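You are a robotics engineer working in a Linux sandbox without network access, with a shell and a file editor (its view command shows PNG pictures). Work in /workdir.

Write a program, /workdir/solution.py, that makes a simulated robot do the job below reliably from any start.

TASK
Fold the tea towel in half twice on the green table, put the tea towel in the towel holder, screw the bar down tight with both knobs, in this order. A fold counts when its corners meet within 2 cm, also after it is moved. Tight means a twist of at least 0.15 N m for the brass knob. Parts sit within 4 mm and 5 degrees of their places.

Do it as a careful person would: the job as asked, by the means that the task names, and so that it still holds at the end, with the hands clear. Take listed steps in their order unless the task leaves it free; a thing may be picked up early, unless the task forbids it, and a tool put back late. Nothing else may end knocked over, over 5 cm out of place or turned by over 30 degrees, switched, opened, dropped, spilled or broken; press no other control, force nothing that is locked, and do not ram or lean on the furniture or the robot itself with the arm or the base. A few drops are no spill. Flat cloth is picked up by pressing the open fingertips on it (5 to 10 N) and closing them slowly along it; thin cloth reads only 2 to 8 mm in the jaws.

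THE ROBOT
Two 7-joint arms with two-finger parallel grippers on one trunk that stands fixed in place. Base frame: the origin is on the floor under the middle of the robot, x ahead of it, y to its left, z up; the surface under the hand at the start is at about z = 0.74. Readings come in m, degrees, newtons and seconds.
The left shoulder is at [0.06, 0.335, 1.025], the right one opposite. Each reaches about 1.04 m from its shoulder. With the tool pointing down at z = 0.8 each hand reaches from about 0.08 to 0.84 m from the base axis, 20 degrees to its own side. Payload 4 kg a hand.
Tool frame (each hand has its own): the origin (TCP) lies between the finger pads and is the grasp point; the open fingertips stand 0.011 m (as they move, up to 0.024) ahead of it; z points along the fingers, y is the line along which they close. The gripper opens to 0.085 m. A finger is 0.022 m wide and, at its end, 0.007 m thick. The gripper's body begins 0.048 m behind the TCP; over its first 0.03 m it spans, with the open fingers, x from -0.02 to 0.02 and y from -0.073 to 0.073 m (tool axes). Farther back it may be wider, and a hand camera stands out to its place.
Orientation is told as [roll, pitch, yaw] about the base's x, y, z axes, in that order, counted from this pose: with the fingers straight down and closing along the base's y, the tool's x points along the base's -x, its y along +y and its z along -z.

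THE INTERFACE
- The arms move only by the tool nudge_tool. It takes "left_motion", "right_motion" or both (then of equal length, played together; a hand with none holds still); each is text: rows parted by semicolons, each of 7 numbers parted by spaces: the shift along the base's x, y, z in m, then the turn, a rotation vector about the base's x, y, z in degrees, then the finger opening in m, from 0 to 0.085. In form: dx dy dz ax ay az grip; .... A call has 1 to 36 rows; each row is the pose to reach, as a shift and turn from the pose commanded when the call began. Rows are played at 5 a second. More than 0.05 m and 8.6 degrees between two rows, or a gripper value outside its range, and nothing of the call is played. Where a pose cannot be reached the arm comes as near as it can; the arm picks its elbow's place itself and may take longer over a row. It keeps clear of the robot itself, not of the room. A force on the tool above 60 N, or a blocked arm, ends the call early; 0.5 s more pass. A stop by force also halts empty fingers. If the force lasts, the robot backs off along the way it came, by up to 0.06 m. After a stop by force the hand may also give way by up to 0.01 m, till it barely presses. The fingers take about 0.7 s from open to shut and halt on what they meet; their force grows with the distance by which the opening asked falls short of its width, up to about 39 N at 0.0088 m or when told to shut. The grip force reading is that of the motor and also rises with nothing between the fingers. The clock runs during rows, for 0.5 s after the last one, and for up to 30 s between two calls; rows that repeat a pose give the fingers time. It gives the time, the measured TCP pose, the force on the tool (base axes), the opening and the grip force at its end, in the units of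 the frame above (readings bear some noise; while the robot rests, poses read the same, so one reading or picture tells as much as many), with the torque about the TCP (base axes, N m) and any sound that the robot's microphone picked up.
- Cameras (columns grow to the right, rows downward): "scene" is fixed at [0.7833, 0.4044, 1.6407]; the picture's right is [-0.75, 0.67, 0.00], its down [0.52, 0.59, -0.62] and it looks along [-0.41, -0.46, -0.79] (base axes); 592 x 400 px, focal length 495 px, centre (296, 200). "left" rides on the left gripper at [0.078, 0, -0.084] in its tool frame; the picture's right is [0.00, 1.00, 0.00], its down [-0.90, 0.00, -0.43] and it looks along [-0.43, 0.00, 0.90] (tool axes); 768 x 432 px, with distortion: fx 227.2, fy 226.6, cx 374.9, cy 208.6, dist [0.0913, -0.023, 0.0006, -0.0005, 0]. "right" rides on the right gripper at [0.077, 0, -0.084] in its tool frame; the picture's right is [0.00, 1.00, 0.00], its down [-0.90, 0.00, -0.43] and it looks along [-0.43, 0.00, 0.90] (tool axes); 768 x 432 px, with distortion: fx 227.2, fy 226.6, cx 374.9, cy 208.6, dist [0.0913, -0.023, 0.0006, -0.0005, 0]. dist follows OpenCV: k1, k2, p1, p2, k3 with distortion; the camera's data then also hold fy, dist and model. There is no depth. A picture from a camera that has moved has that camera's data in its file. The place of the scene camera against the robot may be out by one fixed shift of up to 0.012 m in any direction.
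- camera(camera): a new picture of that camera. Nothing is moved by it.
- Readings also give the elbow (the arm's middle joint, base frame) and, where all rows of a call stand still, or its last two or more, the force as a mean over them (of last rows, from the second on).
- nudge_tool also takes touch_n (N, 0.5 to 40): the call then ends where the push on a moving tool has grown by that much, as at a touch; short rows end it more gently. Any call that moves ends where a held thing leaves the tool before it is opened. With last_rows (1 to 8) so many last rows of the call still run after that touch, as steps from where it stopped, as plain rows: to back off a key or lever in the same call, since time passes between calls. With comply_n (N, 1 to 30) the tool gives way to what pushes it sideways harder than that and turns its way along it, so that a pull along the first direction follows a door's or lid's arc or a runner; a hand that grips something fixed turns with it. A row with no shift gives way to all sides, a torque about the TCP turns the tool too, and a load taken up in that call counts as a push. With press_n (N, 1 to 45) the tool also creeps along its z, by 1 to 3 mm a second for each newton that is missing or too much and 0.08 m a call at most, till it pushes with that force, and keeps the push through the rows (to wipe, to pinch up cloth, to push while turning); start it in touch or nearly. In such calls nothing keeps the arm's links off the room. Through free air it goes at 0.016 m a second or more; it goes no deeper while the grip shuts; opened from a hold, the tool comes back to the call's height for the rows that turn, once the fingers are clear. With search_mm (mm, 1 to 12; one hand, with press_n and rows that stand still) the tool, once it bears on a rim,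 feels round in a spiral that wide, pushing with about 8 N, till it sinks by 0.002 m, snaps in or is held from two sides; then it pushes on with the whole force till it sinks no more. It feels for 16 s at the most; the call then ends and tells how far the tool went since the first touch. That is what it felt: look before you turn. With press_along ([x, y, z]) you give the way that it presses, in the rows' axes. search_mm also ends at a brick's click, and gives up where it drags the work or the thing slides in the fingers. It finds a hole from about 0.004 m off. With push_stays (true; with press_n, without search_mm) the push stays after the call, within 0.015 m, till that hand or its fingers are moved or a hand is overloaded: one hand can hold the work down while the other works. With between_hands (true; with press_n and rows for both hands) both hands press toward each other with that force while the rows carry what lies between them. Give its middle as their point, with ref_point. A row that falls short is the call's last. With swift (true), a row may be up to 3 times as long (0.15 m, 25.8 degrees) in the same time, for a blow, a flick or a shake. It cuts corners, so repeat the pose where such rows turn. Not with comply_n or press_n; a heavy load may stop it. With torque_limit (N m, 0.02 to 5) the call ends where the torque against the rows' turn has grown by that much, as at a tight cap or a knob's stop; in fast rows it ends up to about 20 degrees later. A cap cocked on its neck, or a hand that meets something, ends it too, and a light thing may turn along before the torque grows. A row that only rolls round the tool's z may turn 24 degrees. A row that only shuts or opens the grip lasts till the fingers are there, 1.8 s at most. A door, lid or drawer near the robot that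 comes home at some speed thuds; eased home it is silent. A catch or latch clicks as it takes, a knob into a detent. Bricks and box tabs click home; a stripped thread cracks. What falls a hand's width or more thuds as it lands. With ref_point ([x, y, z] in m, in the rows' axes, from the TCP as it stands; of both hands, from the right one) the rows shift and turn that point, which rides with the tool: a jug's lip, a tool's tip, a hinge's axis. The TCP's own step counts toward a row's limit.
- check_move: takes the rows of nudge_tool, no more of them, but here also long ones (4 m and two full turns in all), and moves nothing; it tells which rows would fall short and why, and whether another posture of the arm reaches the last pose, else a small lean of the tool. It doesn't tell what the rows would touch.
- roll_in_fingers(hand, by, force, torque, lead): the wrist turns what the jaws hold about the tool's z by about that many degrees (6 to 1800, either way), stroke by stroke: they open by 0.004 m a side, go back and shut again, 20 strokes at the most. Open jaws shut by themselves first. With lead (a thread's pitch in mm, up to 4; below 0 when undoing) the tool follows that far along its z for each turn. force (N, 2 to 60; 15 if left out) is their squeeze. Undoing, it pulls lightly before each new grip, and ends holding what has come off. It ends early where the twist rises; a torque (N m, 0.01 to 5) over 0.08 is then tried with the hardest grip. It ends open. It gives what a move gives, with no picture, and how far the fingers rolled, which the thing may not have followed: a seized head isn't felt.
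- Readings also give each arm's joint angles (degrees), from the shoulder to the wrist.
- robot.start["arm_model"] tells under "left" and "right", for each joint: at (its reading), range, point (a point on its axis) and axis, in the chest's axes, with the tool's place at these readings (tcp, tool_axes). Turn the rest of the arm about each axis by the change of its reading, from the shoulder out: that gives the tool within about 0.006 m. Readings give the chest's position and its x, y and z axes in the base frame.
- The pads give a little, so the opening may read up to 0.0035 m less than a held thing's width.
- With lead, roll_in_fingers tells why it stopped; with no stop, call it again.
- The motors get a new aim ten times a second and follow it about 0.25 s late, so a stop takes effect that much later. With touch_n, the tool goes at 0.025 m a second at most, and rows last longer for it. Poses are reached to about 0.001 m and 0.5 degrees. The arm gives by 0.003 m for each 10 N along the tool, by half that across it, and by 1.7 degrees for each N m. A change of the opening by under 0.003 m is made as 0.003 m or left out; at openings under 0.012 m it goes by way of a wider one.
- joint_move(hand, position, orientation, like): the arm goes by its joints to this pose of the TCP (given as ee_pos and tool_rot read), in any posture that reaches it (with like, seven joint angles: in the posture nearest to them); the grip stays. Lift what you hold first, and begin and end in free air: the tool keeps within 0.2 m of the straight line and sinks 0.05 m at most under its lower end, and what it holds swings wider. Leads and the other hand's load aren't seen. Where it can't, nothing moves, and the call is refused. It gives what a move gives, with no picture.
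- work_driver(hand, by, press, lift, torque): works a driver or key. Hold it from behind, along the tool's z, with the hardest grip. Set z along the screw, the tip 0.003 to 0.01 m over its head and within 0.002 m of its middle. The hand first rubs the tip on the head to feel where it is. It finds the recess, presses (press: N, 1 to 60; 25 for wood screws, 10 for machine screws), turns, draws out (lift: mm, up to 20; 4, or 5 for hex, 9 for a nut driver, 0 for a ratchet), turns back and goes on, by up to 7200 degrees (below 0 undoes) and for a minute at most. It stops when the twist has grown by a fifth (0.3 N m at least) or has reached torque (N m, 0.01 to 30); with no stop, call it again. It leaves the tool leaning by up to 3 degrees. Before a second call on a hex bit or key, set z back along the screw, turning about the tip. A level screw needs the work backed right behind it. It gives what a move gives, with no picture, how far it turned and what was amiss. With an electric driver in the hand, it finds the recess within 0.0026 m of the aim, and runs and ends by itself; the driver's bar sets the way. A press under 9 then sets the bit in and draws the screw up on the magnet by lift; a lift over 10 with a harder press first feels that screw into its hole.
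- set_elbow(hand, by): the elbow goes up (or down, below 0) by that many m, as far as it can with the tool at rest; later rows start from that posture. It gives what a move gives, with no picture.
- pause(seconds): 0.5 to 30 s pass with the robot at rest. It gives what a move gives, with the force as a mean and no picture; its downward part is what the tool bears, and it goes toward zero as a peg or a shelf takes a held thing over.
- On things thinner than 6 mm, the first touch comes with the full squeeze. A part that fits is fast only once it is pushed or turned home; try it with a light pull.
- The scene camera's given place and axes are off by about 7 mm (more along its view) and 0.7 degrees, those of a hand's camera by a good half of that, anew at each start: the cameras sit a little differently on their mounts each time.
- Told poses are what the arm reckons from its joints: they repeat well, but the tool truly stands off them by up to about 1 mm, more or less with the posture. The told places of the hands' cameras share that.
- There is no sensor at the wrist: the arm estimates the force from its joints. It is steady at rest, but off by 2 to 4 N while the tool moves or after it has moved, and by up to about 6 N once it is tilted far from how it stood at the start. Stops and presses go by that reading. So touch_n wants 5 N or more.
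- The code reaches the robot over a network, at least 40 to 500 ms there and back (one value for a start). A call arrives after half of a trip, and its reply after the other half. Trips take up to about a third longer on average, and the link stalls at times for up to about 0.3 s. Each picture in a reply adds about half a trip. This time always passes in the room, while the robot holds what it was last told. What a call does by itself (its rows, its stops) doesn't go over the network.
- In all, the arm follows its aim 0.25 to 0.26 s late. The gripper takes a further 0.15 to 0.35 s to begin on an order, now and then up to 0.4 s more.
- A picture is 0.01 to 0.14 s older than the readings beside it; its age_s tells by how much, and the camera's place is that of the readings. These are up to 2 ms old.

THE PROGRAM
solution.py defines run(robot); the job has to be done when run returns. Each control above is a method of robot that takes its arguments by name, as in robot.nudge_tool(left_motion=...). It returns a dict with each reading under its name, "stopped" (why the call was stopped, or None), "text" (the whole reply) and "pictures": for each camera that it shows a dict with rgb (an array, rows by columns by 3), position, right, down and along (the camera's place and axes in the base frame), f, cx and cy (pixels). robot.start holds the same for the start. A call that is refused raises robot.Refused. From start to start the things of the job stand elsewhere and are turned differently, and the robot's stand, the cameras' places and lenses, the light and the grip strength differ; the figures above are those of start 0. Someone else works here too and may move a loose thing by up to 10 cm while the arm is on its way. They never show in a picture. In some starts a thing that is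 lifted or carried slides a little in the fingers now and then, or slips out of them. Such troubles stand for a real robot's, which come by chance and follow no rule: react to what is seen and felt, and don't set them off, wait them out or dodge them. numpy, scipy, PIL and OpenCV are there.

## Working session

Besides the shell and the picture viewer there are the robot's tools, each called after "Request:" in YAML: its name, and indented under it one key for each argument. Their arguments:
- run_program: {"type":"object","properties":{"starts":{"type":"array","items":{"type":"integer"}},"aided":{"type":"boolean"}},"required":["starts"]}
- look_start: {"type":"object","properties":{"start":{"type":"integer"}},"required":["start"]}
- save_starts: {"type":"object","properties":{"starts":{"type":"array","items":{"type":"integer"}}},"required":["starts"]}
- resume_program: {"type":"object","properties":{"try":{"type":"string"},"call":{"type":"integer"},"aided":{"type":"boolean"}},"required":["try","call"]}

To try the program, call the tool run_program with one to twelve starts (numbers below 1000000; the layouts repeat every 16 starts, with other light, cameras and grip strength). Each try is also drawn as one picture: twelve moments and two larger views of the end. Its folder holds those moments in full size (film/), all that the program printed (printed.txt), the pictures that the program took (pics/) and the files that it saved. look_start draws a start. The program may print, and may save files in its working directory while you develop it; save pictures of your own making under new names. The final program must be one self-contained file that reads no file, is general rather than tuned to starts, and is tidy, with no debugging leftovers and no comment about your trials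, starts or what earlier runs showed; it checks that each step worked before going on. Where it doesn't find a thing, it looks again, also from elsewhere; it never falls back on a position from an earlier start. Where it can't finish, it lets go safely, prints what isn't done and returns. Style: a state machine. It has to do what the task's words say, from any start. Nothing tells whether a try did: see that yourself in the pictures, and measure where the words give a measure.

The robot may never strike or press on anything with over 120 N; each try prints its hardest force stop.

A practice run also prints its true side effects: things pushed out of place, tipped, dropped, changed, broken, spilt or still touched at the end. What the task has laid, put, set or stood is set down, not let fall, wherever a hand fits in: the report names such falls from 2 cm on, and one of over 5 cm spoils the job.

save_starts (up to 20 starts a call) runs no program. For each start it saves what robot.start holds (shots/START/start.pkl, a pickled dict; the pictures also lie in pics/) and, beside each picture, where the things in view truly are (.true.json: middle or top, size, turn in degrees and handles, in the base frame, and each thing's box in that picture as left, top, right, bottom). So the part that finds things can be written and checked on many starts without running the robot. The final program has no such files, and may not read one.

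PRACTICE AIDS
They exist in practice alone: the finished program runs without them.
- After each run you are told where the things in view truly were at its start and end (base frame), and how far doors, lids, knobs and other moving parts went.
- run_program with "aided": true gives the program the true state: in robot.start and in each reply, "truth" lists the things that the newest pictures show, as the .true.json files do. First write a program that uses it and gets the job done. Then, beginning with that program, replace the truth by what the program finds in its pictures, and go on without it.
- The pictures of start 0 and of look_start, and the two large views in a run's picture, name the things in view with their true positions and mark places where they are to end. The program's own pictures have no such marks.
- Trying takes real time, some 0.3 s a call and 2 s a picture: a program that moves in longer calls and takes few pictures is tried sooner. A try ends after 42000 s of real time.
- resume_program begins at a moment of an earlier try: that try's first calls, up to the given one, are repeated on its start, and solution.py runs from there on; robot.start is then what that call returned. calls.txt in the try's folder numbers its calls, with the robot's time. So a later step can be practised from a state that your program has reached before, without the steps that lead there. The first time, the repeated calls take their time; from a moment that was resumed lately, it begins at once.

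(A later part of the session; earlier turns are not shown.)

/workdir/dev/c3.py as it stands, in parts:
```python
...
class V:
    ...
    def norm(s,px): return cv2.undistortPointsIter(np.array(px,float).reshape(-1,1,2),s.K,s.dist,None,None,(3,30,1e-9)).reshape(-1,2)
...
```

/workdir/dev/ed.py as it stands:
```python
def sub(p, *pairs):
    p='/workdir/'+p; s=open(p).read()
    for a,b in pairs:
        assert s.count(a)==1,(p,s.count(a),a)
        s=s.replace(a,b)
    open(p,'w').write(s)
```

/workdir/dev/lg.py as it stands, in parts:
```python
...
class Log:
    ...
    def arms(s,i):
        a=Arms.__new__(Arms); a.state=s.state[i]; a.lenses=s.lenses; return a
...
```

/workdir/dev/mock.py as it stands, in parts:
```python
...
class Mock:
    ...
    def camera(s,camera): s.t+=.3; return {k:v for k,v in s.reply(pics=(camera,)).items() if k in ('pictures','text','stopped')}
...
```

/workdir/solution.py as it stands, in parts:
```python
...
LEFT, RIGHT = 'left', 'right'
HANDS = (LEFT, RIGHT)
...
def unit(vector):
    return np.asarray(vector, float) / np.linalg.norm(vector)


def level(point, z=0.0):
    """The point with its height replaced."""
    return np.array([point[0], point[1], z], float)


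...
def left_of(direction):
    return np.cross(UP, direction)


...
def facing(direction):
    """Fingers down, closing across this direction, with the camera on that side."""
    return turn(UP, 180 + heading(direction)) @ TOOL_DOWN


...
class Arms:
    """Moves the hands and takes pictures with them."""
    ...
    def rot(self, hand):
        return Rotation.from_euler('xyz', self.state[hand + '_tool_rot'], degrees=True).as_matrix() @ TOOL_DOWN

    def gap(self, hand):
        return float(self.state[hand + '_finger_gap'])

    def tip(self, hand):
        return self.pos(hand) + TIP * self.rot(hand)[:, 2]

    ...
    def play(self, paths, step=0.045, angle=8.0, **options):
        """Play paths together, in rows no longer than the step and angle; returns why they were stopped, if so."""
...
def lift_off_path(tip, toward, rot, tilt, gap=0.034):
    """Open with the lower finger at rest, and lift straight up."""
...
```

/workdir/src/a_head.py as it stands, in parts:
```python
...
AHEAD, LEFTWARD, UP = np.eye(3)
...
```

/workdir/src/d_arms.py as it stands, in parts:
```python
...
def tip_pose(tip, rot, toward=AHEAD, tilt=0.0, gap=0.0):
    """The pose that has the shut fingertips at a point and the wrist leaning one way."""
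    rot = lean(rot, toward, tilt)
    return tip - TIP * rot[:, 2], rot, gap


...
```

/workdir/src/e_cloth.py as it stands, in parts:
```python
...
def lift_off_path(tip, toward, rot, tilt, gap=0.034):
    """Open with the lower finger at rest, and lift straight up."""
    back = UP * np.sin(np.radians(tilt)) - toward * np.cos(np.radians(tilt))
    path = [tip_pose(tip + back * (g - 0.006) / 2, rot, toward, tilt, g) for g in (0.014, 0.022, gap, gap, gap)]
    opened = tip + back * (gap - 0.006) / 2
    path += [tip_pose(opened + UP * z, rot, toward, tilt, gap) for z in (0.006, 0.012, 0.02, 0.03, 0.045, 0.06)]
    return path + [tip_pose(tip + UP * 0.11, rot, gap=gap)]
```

View /tmp/m.png

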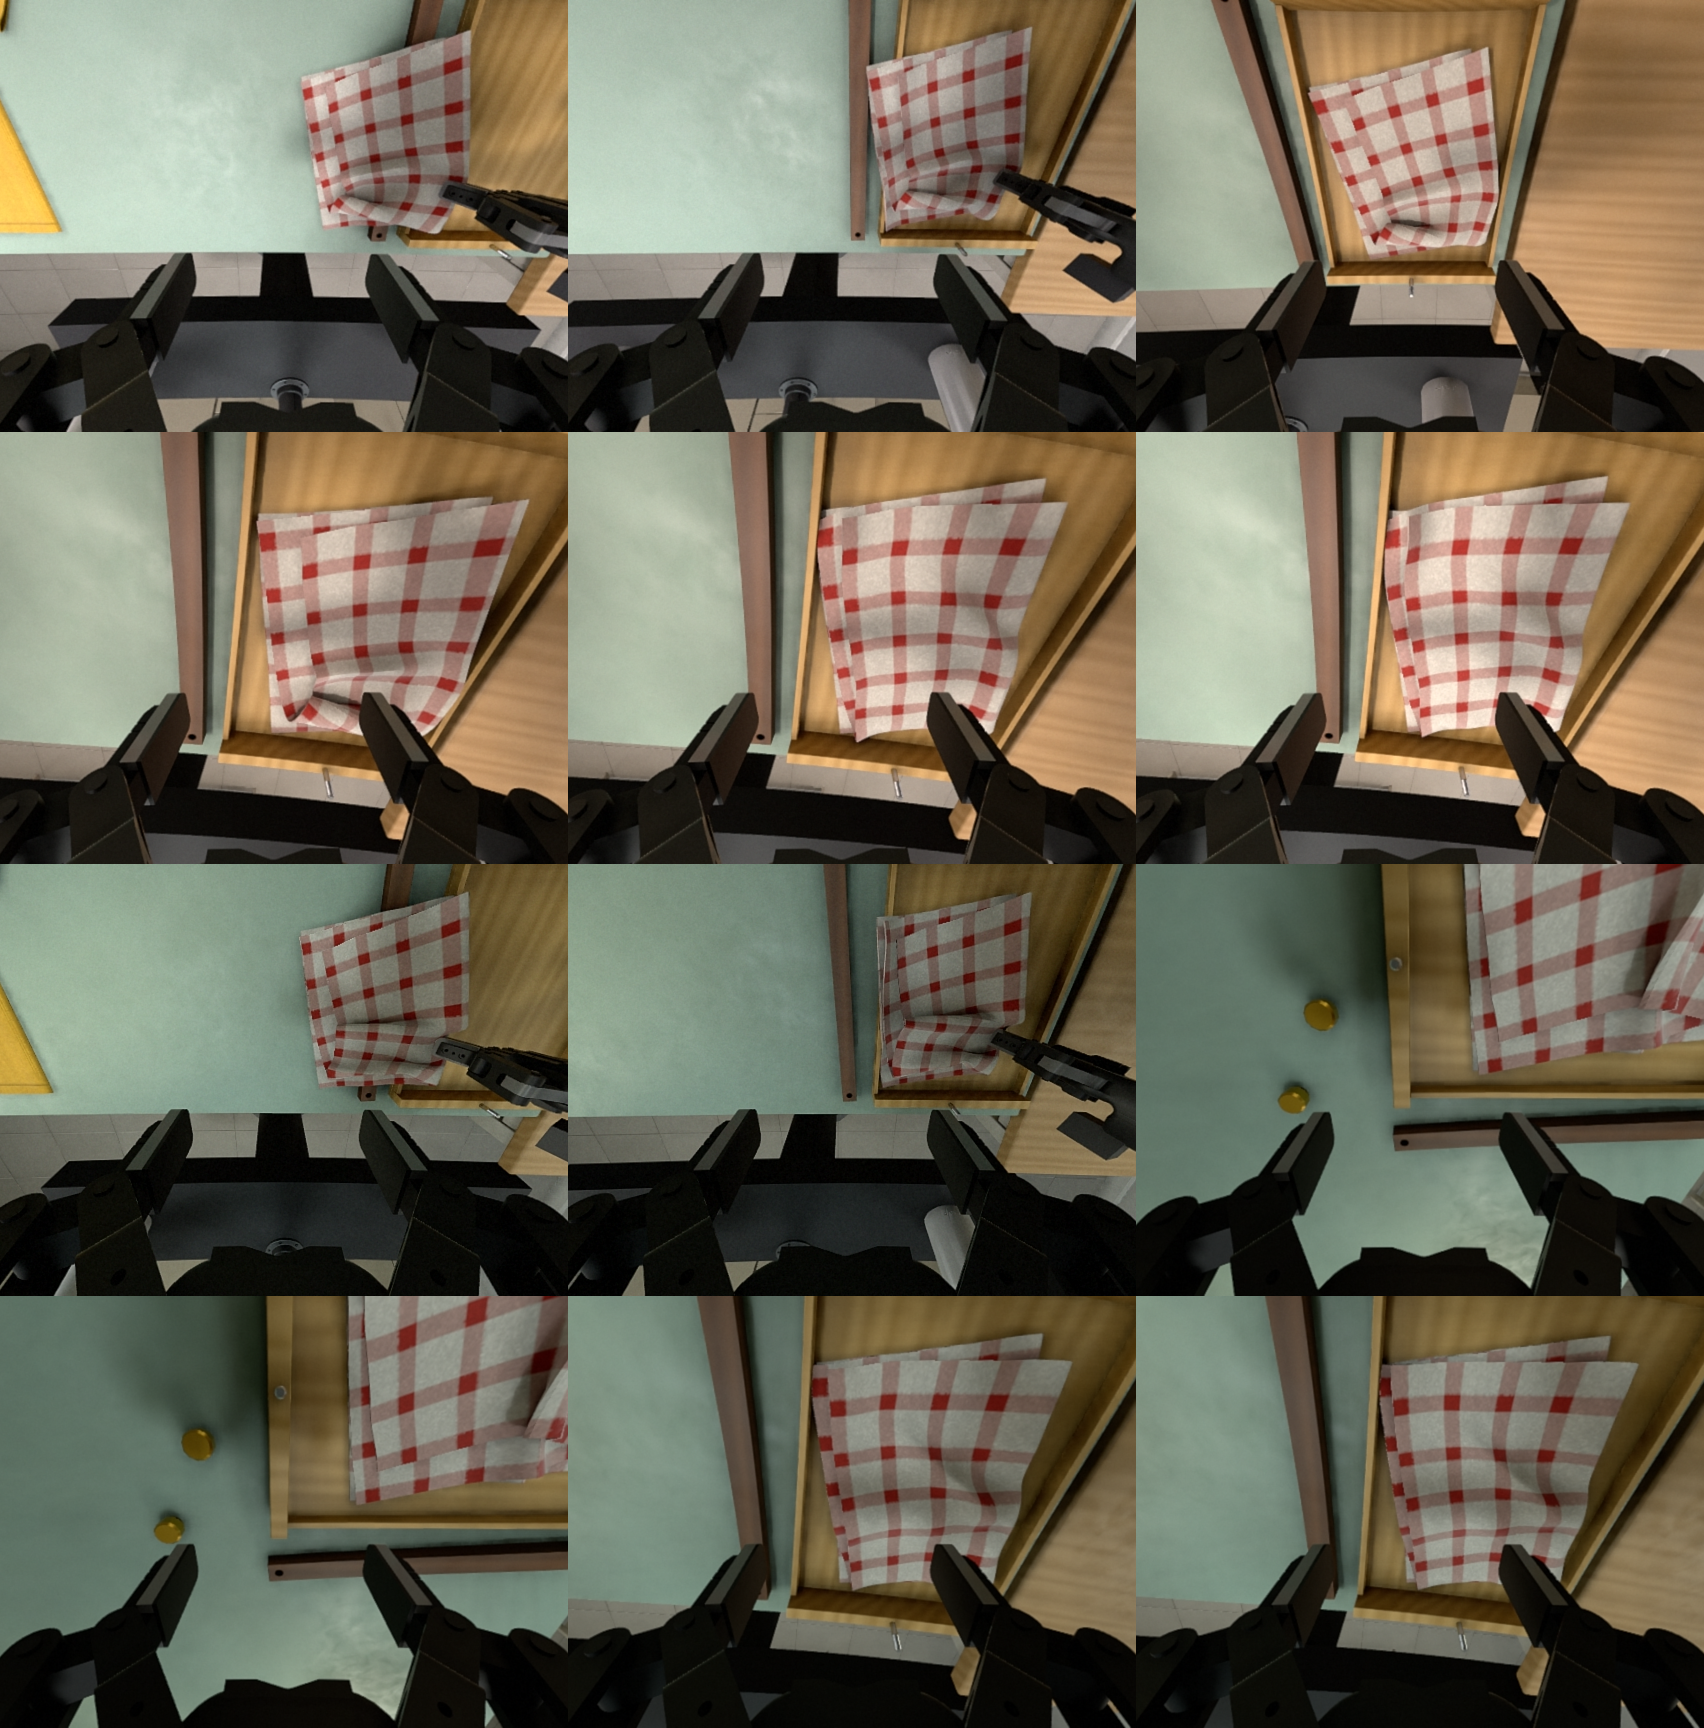

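```bash
cd /workdir; cat dev/buildr.sh; cat dev/rs.py; cat dev/r2.py; head -c 600 runs/028_start3/calls.txt; grep -n "" runs/028_start3/calls.txt | sed -n 72,78p | cut -c1-150
```

```text
#!/bin/bash
cd /workdir; cat src/[a-f]_*.py dev/cases.py dev/rs.py dev/$1 > solution.py; python3 -c "import ast;ast.parse(open('/workdir/solution.py').read())" && wc -l solution.py


# ================= resumed experiments (development only)
import os, time, traceback
def case(robot):
    p = np.array(robot.start['left_ee_pos'])
    name = min(CASES, key=lambda k: np.linalg.norm(np.array(CASES[k]['key']) - p)); c = CASES[name]
    return name, {h: np.array([*c[h], 0.742]) for h in HANDS}, unit(c['fw'])
class Shots:
    def __init__(s, arms): s.arms, s.ims, s.truth = arms, [], None
    def snap(s, tag, hand=LEFT, box=(230, 190, 520, 400), k=2):
        a = s.arms; o = a.robot.camera(camera=hand); im = o['pictures'][hand]['rgb'][box[1]:box[3], box[0]:box[2]]
        im = cv2.resize(im, None, fx=k, fy=k, interpolation=cv2.INTER_CUBIC).copy()
        cv2.putText(im, tag, (4, 16), 0, .55, (255, 255, 0), 2); s.ims.append(im)
        T = o.get('truth'); T = T['things'] if isinstance(T, dict) else T or []
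        for t in T:
            if t['name'] == 'tea towel': s.truth = t
        s.say(tag, hand)
    def say(s, tag, hand=LEFT):
        a = s.arms; o = a.state; R = a.rot(hand); gp = a.gap(hand)
        tips = [a.pos(hand) + R[:, 2] * reach(gp) + q * R[:, 1] * w for q, w in ((1, gp / 2), (-1, gp / 2 + .007), (-1, gp / 2), (1, gp / 2 + .007))]
        inn, out = (tips[0], tips[1]) if tips[0][1] > tips[1][1] else (tips[2], tips[3])
        c = np.round(1000 * np.array(s.truth['own_corners'])[[0, 3]] - [0, 0, 740]).astype(int).tolist() if s.truth else ''
        print('%s g%.1f in%.1f/%.1f out%.1f F%.0f,%.0f T%.2f %s' % (tag, 1000 * gp, 1000 * inn[1], 1000 * (inn[2] - .74), 1000 * (out[2] - .74), o[hand + '_ft_force'][1], o[hand + '_ft_force'][2], o[hand + '_wrist_torque'][0], str(c).replace(' ', '')))
    def save(s, cols=3):
        if not s.ims: return
        ims = s.ims + [0 * s.ims[0]] * (-len(s.ims) % cols)
        cv2.imwrite('m.png', np.vstack([np.hstack(ims[i:i + cols]) for i in range(0, len(ims), cols)])[..., ::-1])
def run(robot):
    arms = Arms(robot); S = Shots(arms); t0 = time.time()
    try: experiment(arms, S, *case(robot))
    except Exception: print(traceback.format_exc())
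    S.save(); print('real %.0f' % (time.time() - t0))
def pinch_both(arms, P, edges, depths, inwards, rot, keep=None, rate=0.004):
    starts = {h: P.pose(level(e + depths[h] * inwards[h], TABLE + P.thickness), inwards[h], rot, depths[h] + P.spare) for h, e in edges.items()}
    arms.move({h: shifted(p, 0.025 * UP) for h, p in starts.items()}, step=0.03)
    arms.lower({h: shifted(p, 0.003 * UP) for h, p in starts.items()}, force=9)
    arms.press(edges, P.force)
    gaps = {h: p[2] for h, p in starts.items()}
    for _ in range(3):
        count = max(2, round(max(gaps.values()) / rate)); paths = {}
        for h, gap in gaps.items():
            steps = np.arange(2 * count + 4)
            sweep = P.sweep(arms, h, inwards[h], rot, gap * np.maximum(1 - steps / 2 / count, 0))
            orders = gap * np.maximum(1 - (steps[1:] // 2 + 1) / count, 0)
            paths[h] = [shifted(p, 0, o) for p, o in zip(sweep, orders)]
        stopped = arms.play(paths, **({'press_n': keep} if keep else {}))
        gaps = {h: arms.gap(h) for h in edges}
        if not stopped: break
        print('stopped', stopped)
def experiment(arms, S, name, edges, fw):
    P = Pinch(V['t'], V['f'], V['lean'], 0.008, 0); rot = facing(fw); lf = left_of(fw)
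    S.snap('', LEFT); S.ims = []; c = np.array(S.truth['own_corners'])
    inset = V.get('inset', 0.028)
    right = edges[LEFT] - (inset - 0.028) * fw
    left = c[1] - inset * fw + max(0, (c[2] - c[1]) @ lf) * lf
    print(V)
    arms.move({LEFT: tip_pose(level(left, TABLE + 0.05), rot, gap=0.05)})
    arms.move({RIGHT: tip_pose(level(right, TABLE + 0.05), rot, gap=0.05)})
    pinch_both(arms, P, {RIGHT: right, LEFT: left}, dict.fromkeys(HANDS, V['d']), {RIGHT: lf, LEFT: -lf}, rot, V.get('keep'))
    for h in HANDS: S.say(h, h)
    arms.play({h: [tip_pose(arms.tip(h) + t * (0.06 * UP - SIDE[h] * 0.02 * lf), rot) for t in shares(4)] for h in HANDS})
    S.snap('r', RIGHT, (230, 100, 520, 400), 1); S.snap('l', LEFT, (230, 100, 520, 400), 1)
    print('Z c0 c3 | c1 c2', np.round(1000 * np.array(S.truth['own_corners'])[[0, 3, 1, 2], 2] - 740))
1 8.9 s joint_move
2 17.3 s joint_move
3 19.3 s nudge_tool
4 20.4 s pause
5 20.6 s camera
6 21.9 s pause
7 22.1 s camera
8 27.5 s joint_move
9 32.4 s joint_move
10 33.2 s nudge_tool
11 34.4 s pause
12 34.6 s camera
13 34.9 s camera
14 37.3 s nudge_tool
15 38.5 s pause
16 38.7 s camera
17 40.2 s pause
18 40.4 s camera
19 47.1 s joint_move
20 48.4 s nudge_tool
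21 50.1 s nudge_tool
22 51.2 s pause
23 51.4 s camera
24 53.0 s nudge_tool
25 54.2 s pause
26 54.3 s camera
27 60.1 s joint_move
28 62.5 s nudge_tool
29 63.7 s pause
30 63.9 s camera
31 65.3 s pause
32 65.5 s camera
33 67.5 s nudge_tool
3472:72 151.7 s pause
73:73 151.8 s camera
74:74 155.2 s nudge_tool
75:75 159.4 s nudge_tool
76:76 161.4 s nudge_tool
77:77 166.7 s joint_move
78:78 173.1 s joint_move
```

```bash
cd /workdir; cat src/b_vis.py
```

```text
# ---------------------------------------------------------------- pictures

def hand_hulls(pos, rot, gap):
    """Corner points of convex pieces that together cover a hand."""
    def piece(*slices):
        return pos + np.array([[x, y, z] for xs, ys, z in slices for x in xs for y in ys]) @ rot.T

    tip, half = reach(gap), gap / 2
    pieces = [piece(((-0.04, 0.04), (-0.05, 0.05), -0.06), ((-0.05, 0.05), (-0.05, 0.05), -0.3))]
    for s in (-1, 1):
        heel = ((-0.018, 0.018), (s * (half - 0.004), s * (half + 0.024)), tip - 0.04)
        pieces.append(piece(((-0.014, 0.014), (s * (half - 0.003), s * (half + 0.011)), tip + 0.003), heel))
        pieces.append(piece(heel, ((-0.024, 0.024), (s * 0.005, s * 0.075), -0.075)))
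    return pieces


class Lens:
    """What is learnt about a hand camera: the error of its mount, and the table's colour in it."""
    SPREAD = np.array([0.003, 0.003, 0.007, 0.005, 0.005, 0.005])

    def __init__(self):
        self.error = np.zeros(6)        # shift and turn
        self.table = None


class View:
    """A picture as redness, blueness and lightness, each counted from the table's, and where it is burnt out."""

    def __init__(self, picture, lens, hulls):
        self.lens, self.hulls = lens, hulls
        self.told_place = np.array(picture['position'], float)
        self.told_axes = Rotation.from_matrix([picture['right'], picture['down'], picture['along']]).as_matrix()
        self.matrix = np.array([[picture['f'], 0, picture['cx']], [0, picture['fy'], picture['cy']], [0, 0, 1]])
        self.dist = np.array(picture['dist'], float)
        logs = np.log(cv2.GaussianBlur(picture['rgb'].astype(np.float32), (0, 0), 0.6) + 4)
        colour = np.dstack([logs[..., 0] - logs[..., 1], logs[..., 2] - logs[..., 1], logs[..., 1]])
        if lens.table is None:
            lit = colour[:len(colour) // 2].reshape(-1, 3)
            lit = lit[lit[:, 2] > np.percentile(lit[:, 2], 80) - 0.7]
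            lens.table = np.median(lit[lit[:, 0] < np.percentile(lit[:, 0], 4) + 0.07], axis=0)
        self.colour = np.dstack([colour - lens.table, (logs > np.log((236, 250, 230))).all(axis=2)]).astype(np.float32)

    @property
    def place(self):
        return self.told_place + self.lens.error[:3] @ self.told_axes

    @property
    def axes(self):
        return Rotation.from_rotvec(self.lens.error[3:]).as_matrix() @ self.told_axes

    def pixels(self, points):
        """Where points show in the picture; far outside it for those that do not."""
        local = ((points - self.place) @ self.axes.T).astype(np.float32)
        depth = np.maximum(local[..., 2], 1e-3)
        x, y = local[..., 0] / depth, local[..., 1] / depth
        k1, k2, p1, p2, _ = self.dist
        r2 = x * x + y * y
        radial = 1 + r2 * (k1 + r2 * k2)
        u = (x * radial + 2 * p1 * x * y + p2 * (r2 + 2 * x * x)) * self.matrix[0, 0] + self.matrix[0, 2]
        v = (y * radial + 2 * p2 * x * y + p1 * (r2 + 2 * y * y)) * self.matrix[1, 1] + self.matrix[1, 2]
        return np.where(r2 < 2.6, u, -100).astype(np.float32), v.astype(np.float32)

    def undistorted(self, pixels):
        return cv2.undistortPoints(np.reshape(pixels, (-1, 1, 2)), self.matrix, self.dist).reshape(-1, 2)

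    def on_plane(self, undistorted, z):
        """Where these rays meet a level plane."""
        rays = np.column_stack([undistorted, np.ones(len(undistorted))]) @ self.axes
        return self.place + rays * ((z - self.place[2]) / rays[:, 2:])

    def red_checks(self):
        """Rays through the middles of the towel's whole dark red checks."""
        red, blue, light, _ = np.moveaxis(self.colour, 2, 0)
        dark_red = (red > 0.52) & (blue > -0.45 * red) & (light + red > -0.9)
        cloth = dark_red | ((red > 0.07) & (blue > -0.1) & (light > -0.7))
        labels, _ = ndimage.label(dark_red)
        found = []
        for number, (rows, columns) in enumerate(ndimage.find_objects(labels), 1):
            box = np.s_[rows.start - 3:rows.stop + 3, columns.start - 3:columns.stop + 3]
            blob = labels[box] == number
            whole = blob.shape == (rows.stop - rows.start + 6, columns.stop - columns.start + 6)
            if whole and 12 <= blob.sum() <= 900 and cloth[box].mean() > 0.97:
                depth = 1 - np.exp(-red[box])
                weight = np.clip(depth - (0.3 + np.percentile(depth[blob], 80)) / 2 + 0.06, 0, 0.12)
                row, column = ndimage.center_of_mass(weight)
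                found.append([columns.start - 3 + column, rows.start - 3 + row])
        return self.undistorted(np.array(found)) if found else np.zeros((0, 2))


def calibrate(views):
    """Fit the error of a camera's mount so that all its views put the red checks in the same places.

    Returns whether they now agree."""
    rays = [view.red_checks() for view in views]

    def checks(errors):
        views[0].lens.error = errors * Lens.SPREAD
        return [view.on_plane(ray, TABLE + 0.001)[:, :2] for view, ray in zip(views, rays)]

    def misfit(errors, pairs):
        spots = checks(errors)
        return np.concatenate([np.einsum('nij,nj->ni', weight, spots[i][a] - spots[j][b]).ravel()
                               for i, j, a, b, weight in pairs] + [1.5 * errors])

    errors = np.zeros(6)
    for gate, noise in ((0.018, 0.003), (0.007, 0.0008), (0.005, 0.0003)):
        spots, pairs = checks(errors), []
        for i, j in zip(*np.triu_indices(len(views), 1)):
            gaps, nearest = cKDTree(spots[j]).query(spots[i])
            mine = np.flatnonzero(gaps < gate)
            if len(mine) > 3:
                # A wrinkle's height moves a check along the parallax only, so that way counts less.
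                slant = [(spots[i][mine] - v.place[:2]) / (v.place[2] - TABLE) for v in (views[i], views[j])]
                size = np.linalg.norm(slant[0] - slant[1], axis=1, keepdims=True) + 1e-9
                way = (slant[0] - slant[1]) / size
                weight = np.stack([way / np.hypot(noise, 0.0008 * size), way[:, ::-1] * [1, -1] / noise], 1)
                pairs.append((i, j, mine, nearest[mine], weight))
        if len(pairs) < len(views) - 1:
            checks(0 * errors)
            return False
        fit = least_squares(misfit, errors, args=(pairs,), loss='cauchy', max_nfev=12)
        errors = fit.x
    checks(errors)
    return np.percentile(np.abs(fit.fun[1:-len(errors):2]), 70) * noise < 0.0008


class Map:
    """Views laid together on a level plane; rows run along `forward`, columns along `across`."""

    def __init__(self, views, centre, half, forward=AHEAD, across=None, step=0.001):
        self.step = step
        self.frame = np.array([forward, left_of(forward) if across is None else across])
        self.origin = centre - np.asarray(half) @ self.frame
        self.views = views
        self.shape = shape = np.round(2 * np.asarray(half) / step).astype(int) + 1
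        grid = self.place(np.moveaxis(np.indices(shape), 0, 2))
        colour = np.zeros((*shape, 4), np.float32)
        slant = np.full(shape, np.inf)
        for view in views:
            u, v = view.pixels(grid)
            rows, columns = view.colour.shape[:2]
            shown = (u > 1) & (u < columns - 2) & (v > 1) & (v < rows - 2) & ~self.behind(view, view.hulls)
            own = np.hypot(grid[..., 0] - view.place[0], grid[..., 1] - view.place[1]) + 0.3 * view.place[2]
            better = shown & (own < slant)
            colour[better] = cv2.remap(view.colour, u, v, cv2.INTER_LINEAR)[better]
            slant[better] = own[better]
        self.seen = np.isfinite(slant)
        self.red, self.blue, self.light, self.burnt = np.moveaxis(colour, 2, 0)

    def place(self, cells):
        return self.origin + (np.asarray(cells, float) * self.step) @ self.frame

    def cells(self, points):
        return (points - self.origin) @ self.frame.T / self.step

    def fill(self, mask, points):
        corners = np.clip(self.cells(points)[:, ::-1], -20000, 20000).astype(np.int32)
        cv2.fillConvexPoly(mask, cv2.convexHull(corners), 1)

    def behind(self, view, hulls):
        """The part of the plane that these convex bodies hide from a view."""
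        mask, eye = np.zeros(self.shape, np.uint8), view.place
        for hull in hulls:
            drop = np.maximum(eye[2] - hull[:, 2:], 0.01)
            self.fill(mask, eye + (hull - eye) * (eye[2] - self.origin[2]) / drop)
        return mask > 0

    def morph(self, mask, operation, radius):
        return morph(mask, operation, radius / self.step)

    def within(self, mask, radius):
        return cv2.distanceTransform((~mask).astype(np.uint8), cv2.DIST_L2, 5) * self.step < radius

    def mean_near(self, values, mask, radius):
        """The values' mean over the masked cells around each cell."""
        size = (2 * int(radius / self.step) + 1,) * 2
        weight = cv2.blur(mask.astype(np.float32), size)
        return cv2.blur(np.where(mask, values, 0).astype(np.float32), size) / np.maximum(weight, 1e-6)

    def green(self):
        return self.seen & (self.red < 0.08) & (self.blue > -0.3) & (self.light > -1.6)

    def light_wood(self):
        return self.seen & (self.red > 0.18) & (self.blue < -0.14) & (self.blue > -0.95)

    def dark_wood(self):
        return self.seen & (self.red > 0.24) & (self.blue < -0.03) & (self.blue > -0.65 * self.red)

    def brass(self):
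        return self.seen & (self.red > 0.15) & (self.blue < -0.62) & (self.light > -1.6)

    def glare(self, pink):
        """Burnt-out cells that may be table: it pales around them, and stripes are missing to one side."""
        burnt, size = self.burnt > 0.5, int(0.06 / self.step)
        paling = self.morph((self.red > 0.03) & (self.red < 0.09), cv2.MORPH_OPEN, 0.002)
        amid = ndimage.maximum_filter1d(pink, size, axis=0) & ndimage.maximum_filter1d(pink, size, axis=1)
        return burnt & self.within(paling, 0.025) & ~amid

    def whites(self):
        """The towel's white squares: pale patches near dark red checks."""
        dark_red = self.seen & (self.red > 0.55) & (self.blue > -0.3 * self.red) & (self.light + self.red > -1.0)
        pale = self.seen & (self.red > 0.08) & (self.red < 0.26) & (self.blue > -0.11) & (self.light > -0.75)
        return self.morph(pale, cv2.MORPH_OPEN, 0.003) & self.within(self.morph(dark_red, cv2.MORPH_OPEN, 0.002), 0.045)

    def brownness(self, white):
        """How much yellower and darker each cell is than towel cloth of its redness would be."""
        tint = self.blue - self.mean_near(self.blue, white, 0.03)
        shade = self.light + self.red - self.mean_near(self.light + self.red, white, 0.03) + 0.45 * (self.red - 0.15)
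        return -tint - 0.15 * np.minimum(shade, 0) - 0.25 * np.maximum(self.red - 0.4, 0)

    def cloth(self, leeway):
        """The towel, as its white squares and the stripes around them, and where glare leaves that open."""
        white = self.whites()
        core = self.morph(white, cv2.MORPH_CLOSE, 0.012)
        striped = self.seen & self.within(core, 0.026) & (self.red > 0.08) & (self.brownness(white) < leeway)
        glare = self.glare(striped & (self.red > 0.18))
        mask = self.morph((core | striped) & ~glare, cv2.MORPH_CLOSE, 0.002)
        return ndimage.binary_fill_holes(self.morph(mask, cv2.MORPH_OPEN, 0.002)), glare

    def foreign(self):
        """What is neither table nor towel."""
        white = self.whites()
        other = ~self.within(white, 0.026) | (self.brownness(white) > 0.09)
        return self.morph(self.seen & (self.red > 0.22) & other, cv2.MORPH_OPEN, 0.004)


# ---------------------------------------------------------------- the towel

class Outline:
    """The rim of the towel as far as the views show it."""

    def __init__(self, views, centre, half, in_tray=False):
        plan = Map(views, centre, half)
        cloth, glare = plan.cloth(0.19 if in_tray else 0.075)
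        labels, _ = ndimage.label(cloth)
        sizes = np.bincount(labels.ravel(), minlength=2)[1:]
        if sizes.max() * plan.step ** 2 < 0.004:
            raise Trouble('the towel is not in view')
        self.views, self.plan, self.mask = views, plan, labels == 1 + sizes.argmax()
        rim = self.mask & ~ndimage.binary_erosion(self.mask)
        clear = ndimage.binary_erosion(plan.seen & ~glare, iterations=4)
        self.points, self.clear = plan.place(np.argwhere(rim)), clear[rim]

    def profile(self, near, outward, start, end):
        """The outermost rim points in strips along an edge, as (along, outward) from a point."""
        along, out = (self.points - near) @ left_of(outward), (self.points - near) @ outward
        found = []
        for low in np.arange(min(start, end), max(start, end), 0.003):
            strip = np.flatnonzero((along >= low) & (along < low + 0.003) & (np.abs(out) < 0.05))
            if len(strip) and self.clear[strip[out[strip].argmax()]]:
                outer = strip[out[strip] > out[strip].max() - 0.002]
                found.append([along[outer].mean(), out[outer].mean()])
        if len(found) < max(4, abs(end - start) / 0.003 / 3):
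            raise Trouble('an edge of the towel is hidden')
        return np.array(found)

    def edge(self, near, outward, start=-0.012, end=0.012):
        """The point of an edge that lies outward or inward of a point, and the edge's outward direction."""
        along, out = self.profile(near, outward, start, end).T
        slope = theilslopes(out, along)[0]
        return near + outward * np.median(out - slope * along), unit(outward - slope * left_of(outward))

    def corner(self, one, other):
        """The corner between the edges that face these two ways."""
        best = (self.points @ (one + other)).argmax()
        if not self.clear[best]:
            raise Trouble('a corner of the towel is hidden')
        rough, normals, offsets = self.points[best], [UP], [self.points[best][2]]
        for outward, beside in ((one, other), (other, one)):
            inward = -np.sign(beside @ left_of(outward))
            point, normal = self.edge(rough, outward, 0.005 * inward, 0.055 * inward)
            normals.append(normal)
            offsets.append(normal @ point)
        return np.linalg.solve(normals, offsets)

    def forward(self):
        """The direction of those edges that run most nearly away from the robot."""
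        angle = cv2.minAreaRect((1000 * self.points[:, :2]).astype(np.float32))[2]
        return turn(UP, (angle + 45) % 90 - 45) @ AHEAD


class Towel:
    """The outer corners of the towel as it lies, flat or folded."""

    def __init__(self, outline):
        self.outline = outline
        forward = outline.forward()
        self.near = {hand: outline.corner(-forward, SIDE[hand] * left_of(forward)) for hand in HANDS}
        self.far = {hand: outline.corner(forward, SIDE[hand] * left_of(forward)) for hand in HANDS}
        along = sum(self.far[hand] - self.near[hand] for hand in HANDS) / 2
        self.forward, self.length = unit(along), np.linalg.norm(along)
        self.left = left_of(self.forward)
        self.width = sum(ends[LEFT] - ends[RIGHT] for ends in (self.near, self.far)) @ self.left / 2
        self.corners = np.array([self.near[RIGHT], self.far[RIGHT], self.far[LEFT], self.near[LEFT]])
        self.centre = self.corners.mean(axis=0)

    def clearance(self, point):
        """How far a point lies outside the towel."""
        rim = (1000 * self.corners[:, :2]).astype(np.float32)
        return -cv2.pointPolygonTest(rim, (1000 * point[0], 1000 * point[1]), True) / 1000


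PATCH = 0.046               # the side of the piece of pattern by which a corner is known


def stripes(views, corner, lengthwise, crosswise, start, end):
    """The redness of the cloth from a corner inward."""
    middle, half = (start + end) / 2, (end - start) / 2
    plan = Map(views, corner + middle * (lengthwise + crosswise), (half, half), lengthwise, crosswise)
    return np.clip(plan.red, 0.12, 0.6)


def top_corner(views, patch, outer, lengthwise, crosswise):
    """Where the top layer's own corner lies, by the pattern seen at that corner of the flat towel."""
    start, peaks = -0.005, []
    for angle in range(-15, 16, 3):
        axes = turn(UP, angle) @ lengthwise, turn(UP, angle) @ crosswise
        score = cv2.matchTemplate(stripes(views, outer, *axes, start, 0.1), patch, cv2.TM_CCOEFF_NORMED)
        for cell in 1 + np.argwhere(((score == ndimage.maximum_filter(score, 15)) & (score > 0.4))[1:, 1:]):
            peaks.append((score[tuple(cell)], outer + (start - 0.002 + 0.001 * cell) @ np.array(axes)))
    if not peaks:
        raise Trouble('the top corner of the towel cannot be made out')
    # The pattern repeats, so of the good matches the outermost is the corner.
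    good = [peak for peak in peaks if peak[0] > 0.8 * max(score for score, _ in peaks)]
    outermost = min(good, key=lambda peak: (peak[1] - outer) @ (lengthwise + crosswise))[1]
    return max((peak for peak in good if distance(peak[1], outermost) < 0.015), key=lambda peak: peak[0])[1]
```

```bash
cd /workdir; cat > dev/rh.py <<'E'


# ================= resumed experiments (development only)
import os, time, traceback, itertools
class Rec:
    def __init__(s, robot): s.r, s.Refused, s.start, s.c, s.ims = robot, robot.Refused, robot.start, None, []; s.keep(robot.start)
    def keep(s, o):
        T = o.get('truth'); T = T['things'] if isinstance(T, dict) else T or []
        for t in T:
            if t['name'] == 'tea towel': s.c = np.array(t['own_corners']); s.top = t['top_z']
        s.o = o
    def __getattr__(s, name):
        def call(**kw):
            o = getattr(s.r, name)(**kw); s.keep(o); return o
        return call
    def say(s, tag, arms=None, hand=LEFT):
        c = s.c; print(tag, '' if arms is None else 'tip%s g%.1f' % ((1000 * arms.tip(hand)).round().astype(int).tolist(), 1000 * arms.gap(hand)), 'c1', (1000 * c[1]).round().astype(int).tolist(), str((1000 * (c[[2, 3, 0]] - c[1])).round().astype(int).tolist()).replace(' ', ''), 'max', round(1000 * max(np.linalg.norm(a - b) for a, b in itertools.combinations(c, 2))))
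    def snap(s, tag, hand=LEFT, box=(230, 130, 520, 400), k=1.5):
        p = (s.o.get('pictures') or {}).get(hand) or s.camera(camera=hand)['pictures'][hand]
        im = cv2.resize(p['rgb'][box[1]:box[3], box[0]:box[2]], None, fx=k, fy=k, interpolation=cv2.INTER_CUBIC).copy()
        cv2.putText(im, tag, (4, 16), 0, .55, (255, 255, 0), 2); s.ims.append(im)
    def save(s, cols=4):
        if not s.ims: return
        ims = s.ims + [0 * s.ims[0]] * (-len(s.ims) % cols)
        cv2.imwrite('m.png', np.vstack([np.hstack(ims[i:i + cols]) for i in range(0, len(ims), cols)])[..., ::-1])
def run(robot):
    R = Rec(robot); arms = Arms(R); t0 = time.time()
    try: experiment(arms, R)
    except Exception: print(traceback.format_exc())
    R.save(); print('real %.0f' % (time.time() - t0))
E
cat > dev/bh.sh <<'E'
#!/bin/bash
cd /workdir; cat src/[a-f]_*.py dev/rh.py dev/$1 > solution.py; python3 -c "import ast;ast.parse(open('/workdir/solution.py').read())" && wc -l solution.py
E
chmod +x dev/bh.sh
cat > dev/h1.py <<'E'
def experiment(arms, R):
    arms.asked = dict.fromkeys(HANDS, 0.0)
    fw = unit(level(arms.rot(LEFT)[:, 0])); toward = left_of(fw); rot = facing(fw)
    paths = {h: lift_off_path(arms.tip(h), toward, rot, 22) for h in HANDS}
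    R.say('start', arms); R.snap('start')
    for a, b in ((0, 2), (2, 5), (5, 6), (6, 7), (7, 8), (8, 9), (9, 10), (10, 12)):
        arms.play({h: paths[h][a:b] for h in HANDS}); R.say(str(b), arms); R.snap(str(b))
E
dev/bh.sh h1.py
```

```text
1643 solution.py
```

Request:
resume_program:
  try: "028_start3"
  call: 74
  aided: true

```text
start 3: the program ran to its end; ended at 167 s after 17 calls; force stops 0; side effects: none; picture: runs/029_start3/film.png
truly, at the start (base frame, m): tea towel middle [0.585, 0.08, 0.741], its own corners [[0.802, -0.074, 0.741], [0.804, 0.237, 0.741], [0.366, 0.238, 0.741], [0.367, -0.077, 0.742]], 99% lying open; green table top [0.675, 0.29, 0.74], turned 90.0 degrees; towel holder top [0.515, -0.265, 0.748], turned -180.0 degrees; holder bar middle [0.512, -0.113, 0.748], turned 174.0 degrees; brass knob middle [0.746, -0.096, 0.749], turned 69.0 degrees; brass knob middle [0.712, -0.143, 0.749], turned 83.0 degrees; towel holder middle [0.515, -0.265, 0.772], turned -180.0 degrees; yellow t-shirt middle [0.601, 0.53, 0.742], its own corners (two of the hem, then the upper outer ends) [[0.369, 0.364, 0.742], [0.369, 0.697, 0.742], [0.716, 0.783, 0.743], [0.716, 0.278, 0.743]], the middle of its top edge [0.804, 0.53, 0.742], 100% lying open
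truly, at the end (base frame, m): tea towel middle [0.514, 0.094, 0.744], its own corners [[0.611, 0.165, 0.753], [0.617, 0.171, 0.741], [0.617, 0.172, 0.743], [0.619, 0.172, 0.751]], 26% lying open; green table top [0.675, 0.29, 0.74], turned 90.0 degrees; towel holder top [0.515, -0.265, 0.748], turned -180.0 degrees; holder bar middle [0.512, -0.113, 0.748], turned 174.0 degrees; brass knob middle [0.746, -0.096, 0.749], turned 69.0 degrees; brass knob middle [0.712, -0.143, 0.749], turned 83.0 degrees; yellow t-shirt middle [0.601, 0.53, 0.742], its own corners (two of the hem, then the upper outer ends) [[0.369, 0.364, 0.742], [0.369, 0.697, 0.742], [0.716, 0.783, 0.743], [0.716, 0.278, 0.743]], the middle of its top edge [0.804, 0.53, 0.742], 100% lying open; towel holder middle [0.515, -0.265, 0.772], turned -180.0 degrees
start tip[591, 131, 751] g6.3 c1 [616, 172, 741] [[1,1,2],[0,-48,23],[-2,-45,10]] max 53
2 tip[591, 123, 754] g22.4 c1 [617, 171, 741] [[0,1,2],[1,-46,41],[-4,-53,26]] max 62
5 tip[591, 117, 756] g34.3 c1 [617, 171, 741] [[0,1,2],[2,-48,38],[-2,-55,20]] max 61
6 tip[591, 117, 763] g34.3 c1 [617, 171, 741] [[0,1,2],[2,-52,39],[-2,-58,19]] max 65
7 tip[591, 118, 768] g34.3 c1 [617, 171, 741] [[0,1,2],[2,-50,38],[-2,-57,18]] max 63
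8 tip[590, 118, 777] g34.3 c1 [617, 171, 741] [[0,1,2],[1,0,12],[-6,-20,24]] max 32
9 tip[590, 117, 786] g34.3 c1 [617, 171, 741] [[0,1,2],[2,1,10],[-6,-6,12]] max 15
10 tip[591, 118, 802] g34.3 c1 [617, 171, 741] [[0,1,2],[2,1,10],[-6,-6,12]] max 15
12 tip[591, 131, 862] g34.3 c1 [617, 171, 741] [[0,1,2],[2,1,10],[-6,-6,12]] max 15
real 106
```

View /workdir/runs/029_start3/m.png

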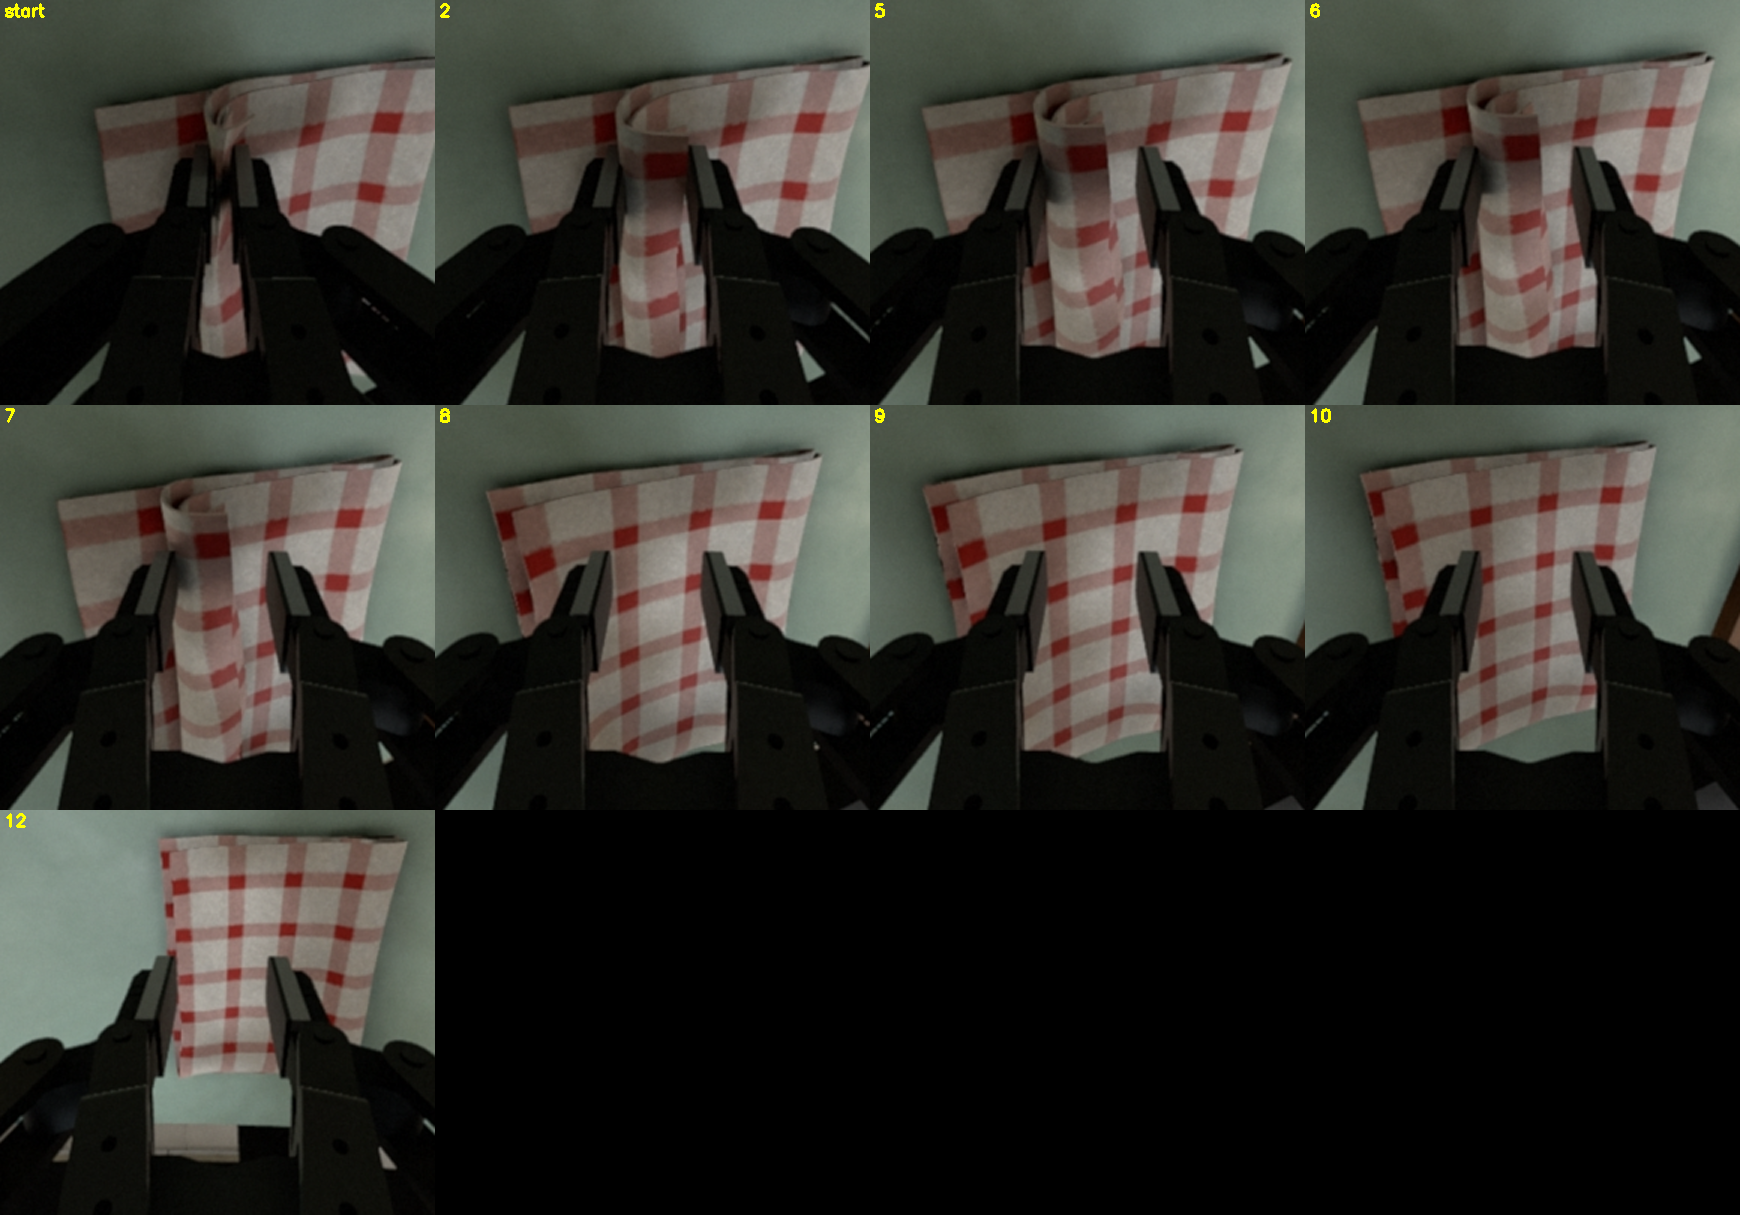

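```bash
cd /workdir; cat > dev/h1.py <<'E'
def experiment(arms, R):
    arms.asked = dict.fromkeys(HANDS, 0.0)
    fw = unit(level(arms.rot(LEFT)[:, 0])); toward = left_of(fw); rot = facing(fw)
    paths = {h: lift_off_path(arms.tip(h), toward, rot, 22) for h in HANDS}
    arms.play(paths); R.say('end', arms)
E
dev/bh.sh h1.py
```

```text
1641 solution.py
```

Request:
resume_program:
  try: "028_start3"
  call: 74
  aided: true

```text
start 3: the program ran to its end; ended at 159 s after 1 calls; force stops 0; side effects: none; picture: runs/030_start3/film.png
truly, at the start (base frame, m): tea towel middle [0.585, 0.08, 0.741], its own corners [[0.802, -0.074, 0.741], [0.804, 0.237, 0.741], [0.366, 0.238, 0.741], [0.367, -0.077, 0.742]], 99% lying open; green table top [0.675, 0.29, 0.74], turned 90.0 degrees; towel holder top [0.515, -0.265, 0.748], turned -180.0 degrees; holder bar middle [0.512, -0.113, 0.748], turned 174.0 degrees; brass knob middle [0.746, -0.096, 0.749], turned 69.0 degrees; brass knob middle [0.712, -0.143, 0.749], turned 83.0 degrees; towel holder middle [0.515, -0.265, 0.772], turned -180.0 degrees; yellow t-shirt middle [0.601, 0.53, 0.742], its own corners (two of the hem, then the upper outer ends) [[0.369, 0.364, 0.742], [0.369, 0.697, 0.742], [0.716, 0.783, 0.743], [0.716, 0.278, 0.743]], the middle of its top edge [0.804, 0.53, 0.742], 100% lying open
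truly, at the end (base frame, m): tea towel middle [0.515, 0.095, 0.744], its own corners [[0.611, 0.168, 0.751], [0.617, 0.171, 0.741], [0.617, 0.172, 0.743], [0.619, 0.175, 0.751]], 26% lying open; green table top [0.675, 0.29, 0.74], turned 90.0 degrees; towel holder top [0.515, -0.265, 0.748], turned -180.0 degrees; holder bar middle [0.512, -0.113, 0.748], turned 174.0 degrees; brass knob middle [0.746, -0.096, 0.749], turned 69.0 degrees; brass knob middle [0.712, -0.143, 0.749], turned 83.0 degrees; towel holder middle [0.515, -0.265, 0.772], turned -180.0 degrees; yellow t-shirt middle [0.601, 0.53, 0.742], its own corners (two of the hem, then the upper outer ends) [[0.369, 0.364, 0.742], [0.369, 0.697, 0.742], [0.716, 0.783, 0.743], [0.716, 0.278, 0.743]], the middle of its top edge [0.804, 0.53, 0.742], 100% lying open
end tip[591, 131, 861] g34.3 c1 [617, 171, 741] [[0,1,2],[2,4,10],[-6,-3,10]] max 12
real 47
```

```bash
cd /workdir; python3 - <<'E'
exec(open('/workdir/dev/ed.py').read())
sub('src/e_cloth.py',('"""Open with the lower finger at rest, and lift straight up."""','"""Open with the lower finger at rest, and lift it up and ahead, so that the rolled edge can unroll after it."""'),
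("""    path += [tip_pose(opened + UP * z, rot, toward, tilt, gap) for z in (0.006, 0.012, 0.02, 0.03, 0.045, 0.06)]
    return path + [tip_pose(tip + UP * 0.11, rot, gap=gap)]""",
"""    path += [tip_pose(opened + UP * z + toward * min(z, 0.02), rot, toward, tilt, gap)
             for z in (0.004, 0.008, 0.014, 0.02, 0.03, 0.045, 0.06)]
    return path + [tip_pose(tip + UP * 0.11, rot, gap=gap)]"""))
E
cat > dev/h1.py <<'E'
def experiment(arms, R):
    arms.asked = dict.fromkeys(HANDS, 0.0)
    fw = unit(level(arms.rot(LEFT)[:, 0])); toward = left_of(fw); rot = facing(fw)
    paths = {h: lift_off_path(arms.tip(h), toward, rot, 22) for h in HANDS}
    for a, b in ((0, 5), (5, 6), (6, 7), (7, 8), (8, 9), (9, 10), (10, 11), (11, 13)):
        arms.play({h: paths[h][a:b] for h in HANDS}); R.say(str(b), arms); R.snap(str(b))
E
dev/bh.sh h1.py
```

```text
1643 solution.py
```

Request:
resume_program:
  try: "028_start3"
  call: 74
  aided: true

```text
start 3: the program ran to its end; ended at 166 s after 16 calls; force stops 0; side effects: none; picture: runs/031_start3/film.png
truly, at the start (base frame, m): tea towel middle [0.585, 0.08, 0.741], its own corners [[0.802, -0.074, 0.741], [0.804, 0.237, 0.741], [0.366, 0.238, 0.741], [0.367, -0.077, 0.742]], 99% lying open; green table top [0.675, 0.29, 0.74], turned 90.0 degrees; towel holder top [0.515, -0.265, 0.748], turned -180.0 degrees; holder bar middle [0.512, -0.113, 0.748], turned 174.0 degrees; brass knob middle [0.746, -0.096, 0.749], turned 69.0 degrees; brass knob middle [0.712, -0.143, 0.749], turned 83.0 degrees; towel holder middle [0.515, -0.265, 0.772], turned -180.0 degrees; yellow t-shirt middle [0.601, 0.53, 0.742], its own corners (two of the hem, then the upper outer ends) [[0.369, 0.364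, 0.742], [0.369, 0.697, 0.742], [0.716, 0.783, 0.743], [0.716, 0.278, 0.743]], the middle of its top edge [0.804, 0.53, 0.742], 100% lying open
truly, at the end (base frame, m): tea towel middle [0.515, 0.09, 0.745], its own corners [[0.615, 0.115, 0.758], [0.616, 0.171, 0.741], [0.617, 0.172, 0.743], [0.62, 0.117, 0.777]], 26% lying open; green table top [0.675, 0.29, 0.74], turned 90.0 degrees; towel holder top [0.515, -0.265, 0.748], turned -180.0 degrees; holder bar middle [0.512, -0.113, 0.748], turned 174.0 degrees; brass knob middle [0.746, -0.096, 0.749], turned 69.0 degrees; brass knob middle [0.712, -0.143, 0.749], turned 83.0 degrees; yellow t-shirt middle [0.601, 0.53, 0.742], its own corners (two of the hem, then the upper outer ends) [[0.369, 0.364, 0.742], [0.369, 0.697, 0.742], [0.716, 0.783, 0.743], [0.716, 0.278, 0.743]], the middle of its top edge [0.804, 0.53, 0.742], 100% lying open; towel holder middle [0.515, -0.265, 0.772], turned -180.0 degrees
5 tip[590, 118, 757] g34.3 c1 [616, 171, 741] [[1,1,2],[4,-56,35],[-1,-58,16]] max 66
6 tip[591, 121, 760] g34.3 c1 [616, 171, 741] [[1,1,2],[4,-54,36],[-1,-56,17]] max 65
7 tip[590, 126, 765] g34.3 c1 [616, 171, 741] [[1,1,2],[4,-54,36],[-1,-56,17]] max 65
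8 tip[591, 132, 771] g34.3 c1 [616, 171, 741] [[1,1,2],[4,-54,36],[-1,-56,17]] max 65
9 tip[590, 137, 777] g34.3 c1 [616, 171, 741] [[1,1,2],[4,-54,36],[-1,-56,17]] max 65
10 tip[590, 139, 786] g34.3 c1 [616, 171, 741] [[1,1,2],[4,-54,36],[-1,-56,17]] max 65
11 tip[590, 137, 802] g34.3 c1 [616, 171, 741] [[1,1,2],[4,-54,36],[-1,-56,17]] max 65
13 tip[591, 131, 862] g34.3 c1 [616, 171, 741] [[1,1,2],[4,-54,36],[-1,-56,17]] max 65
real 71
```

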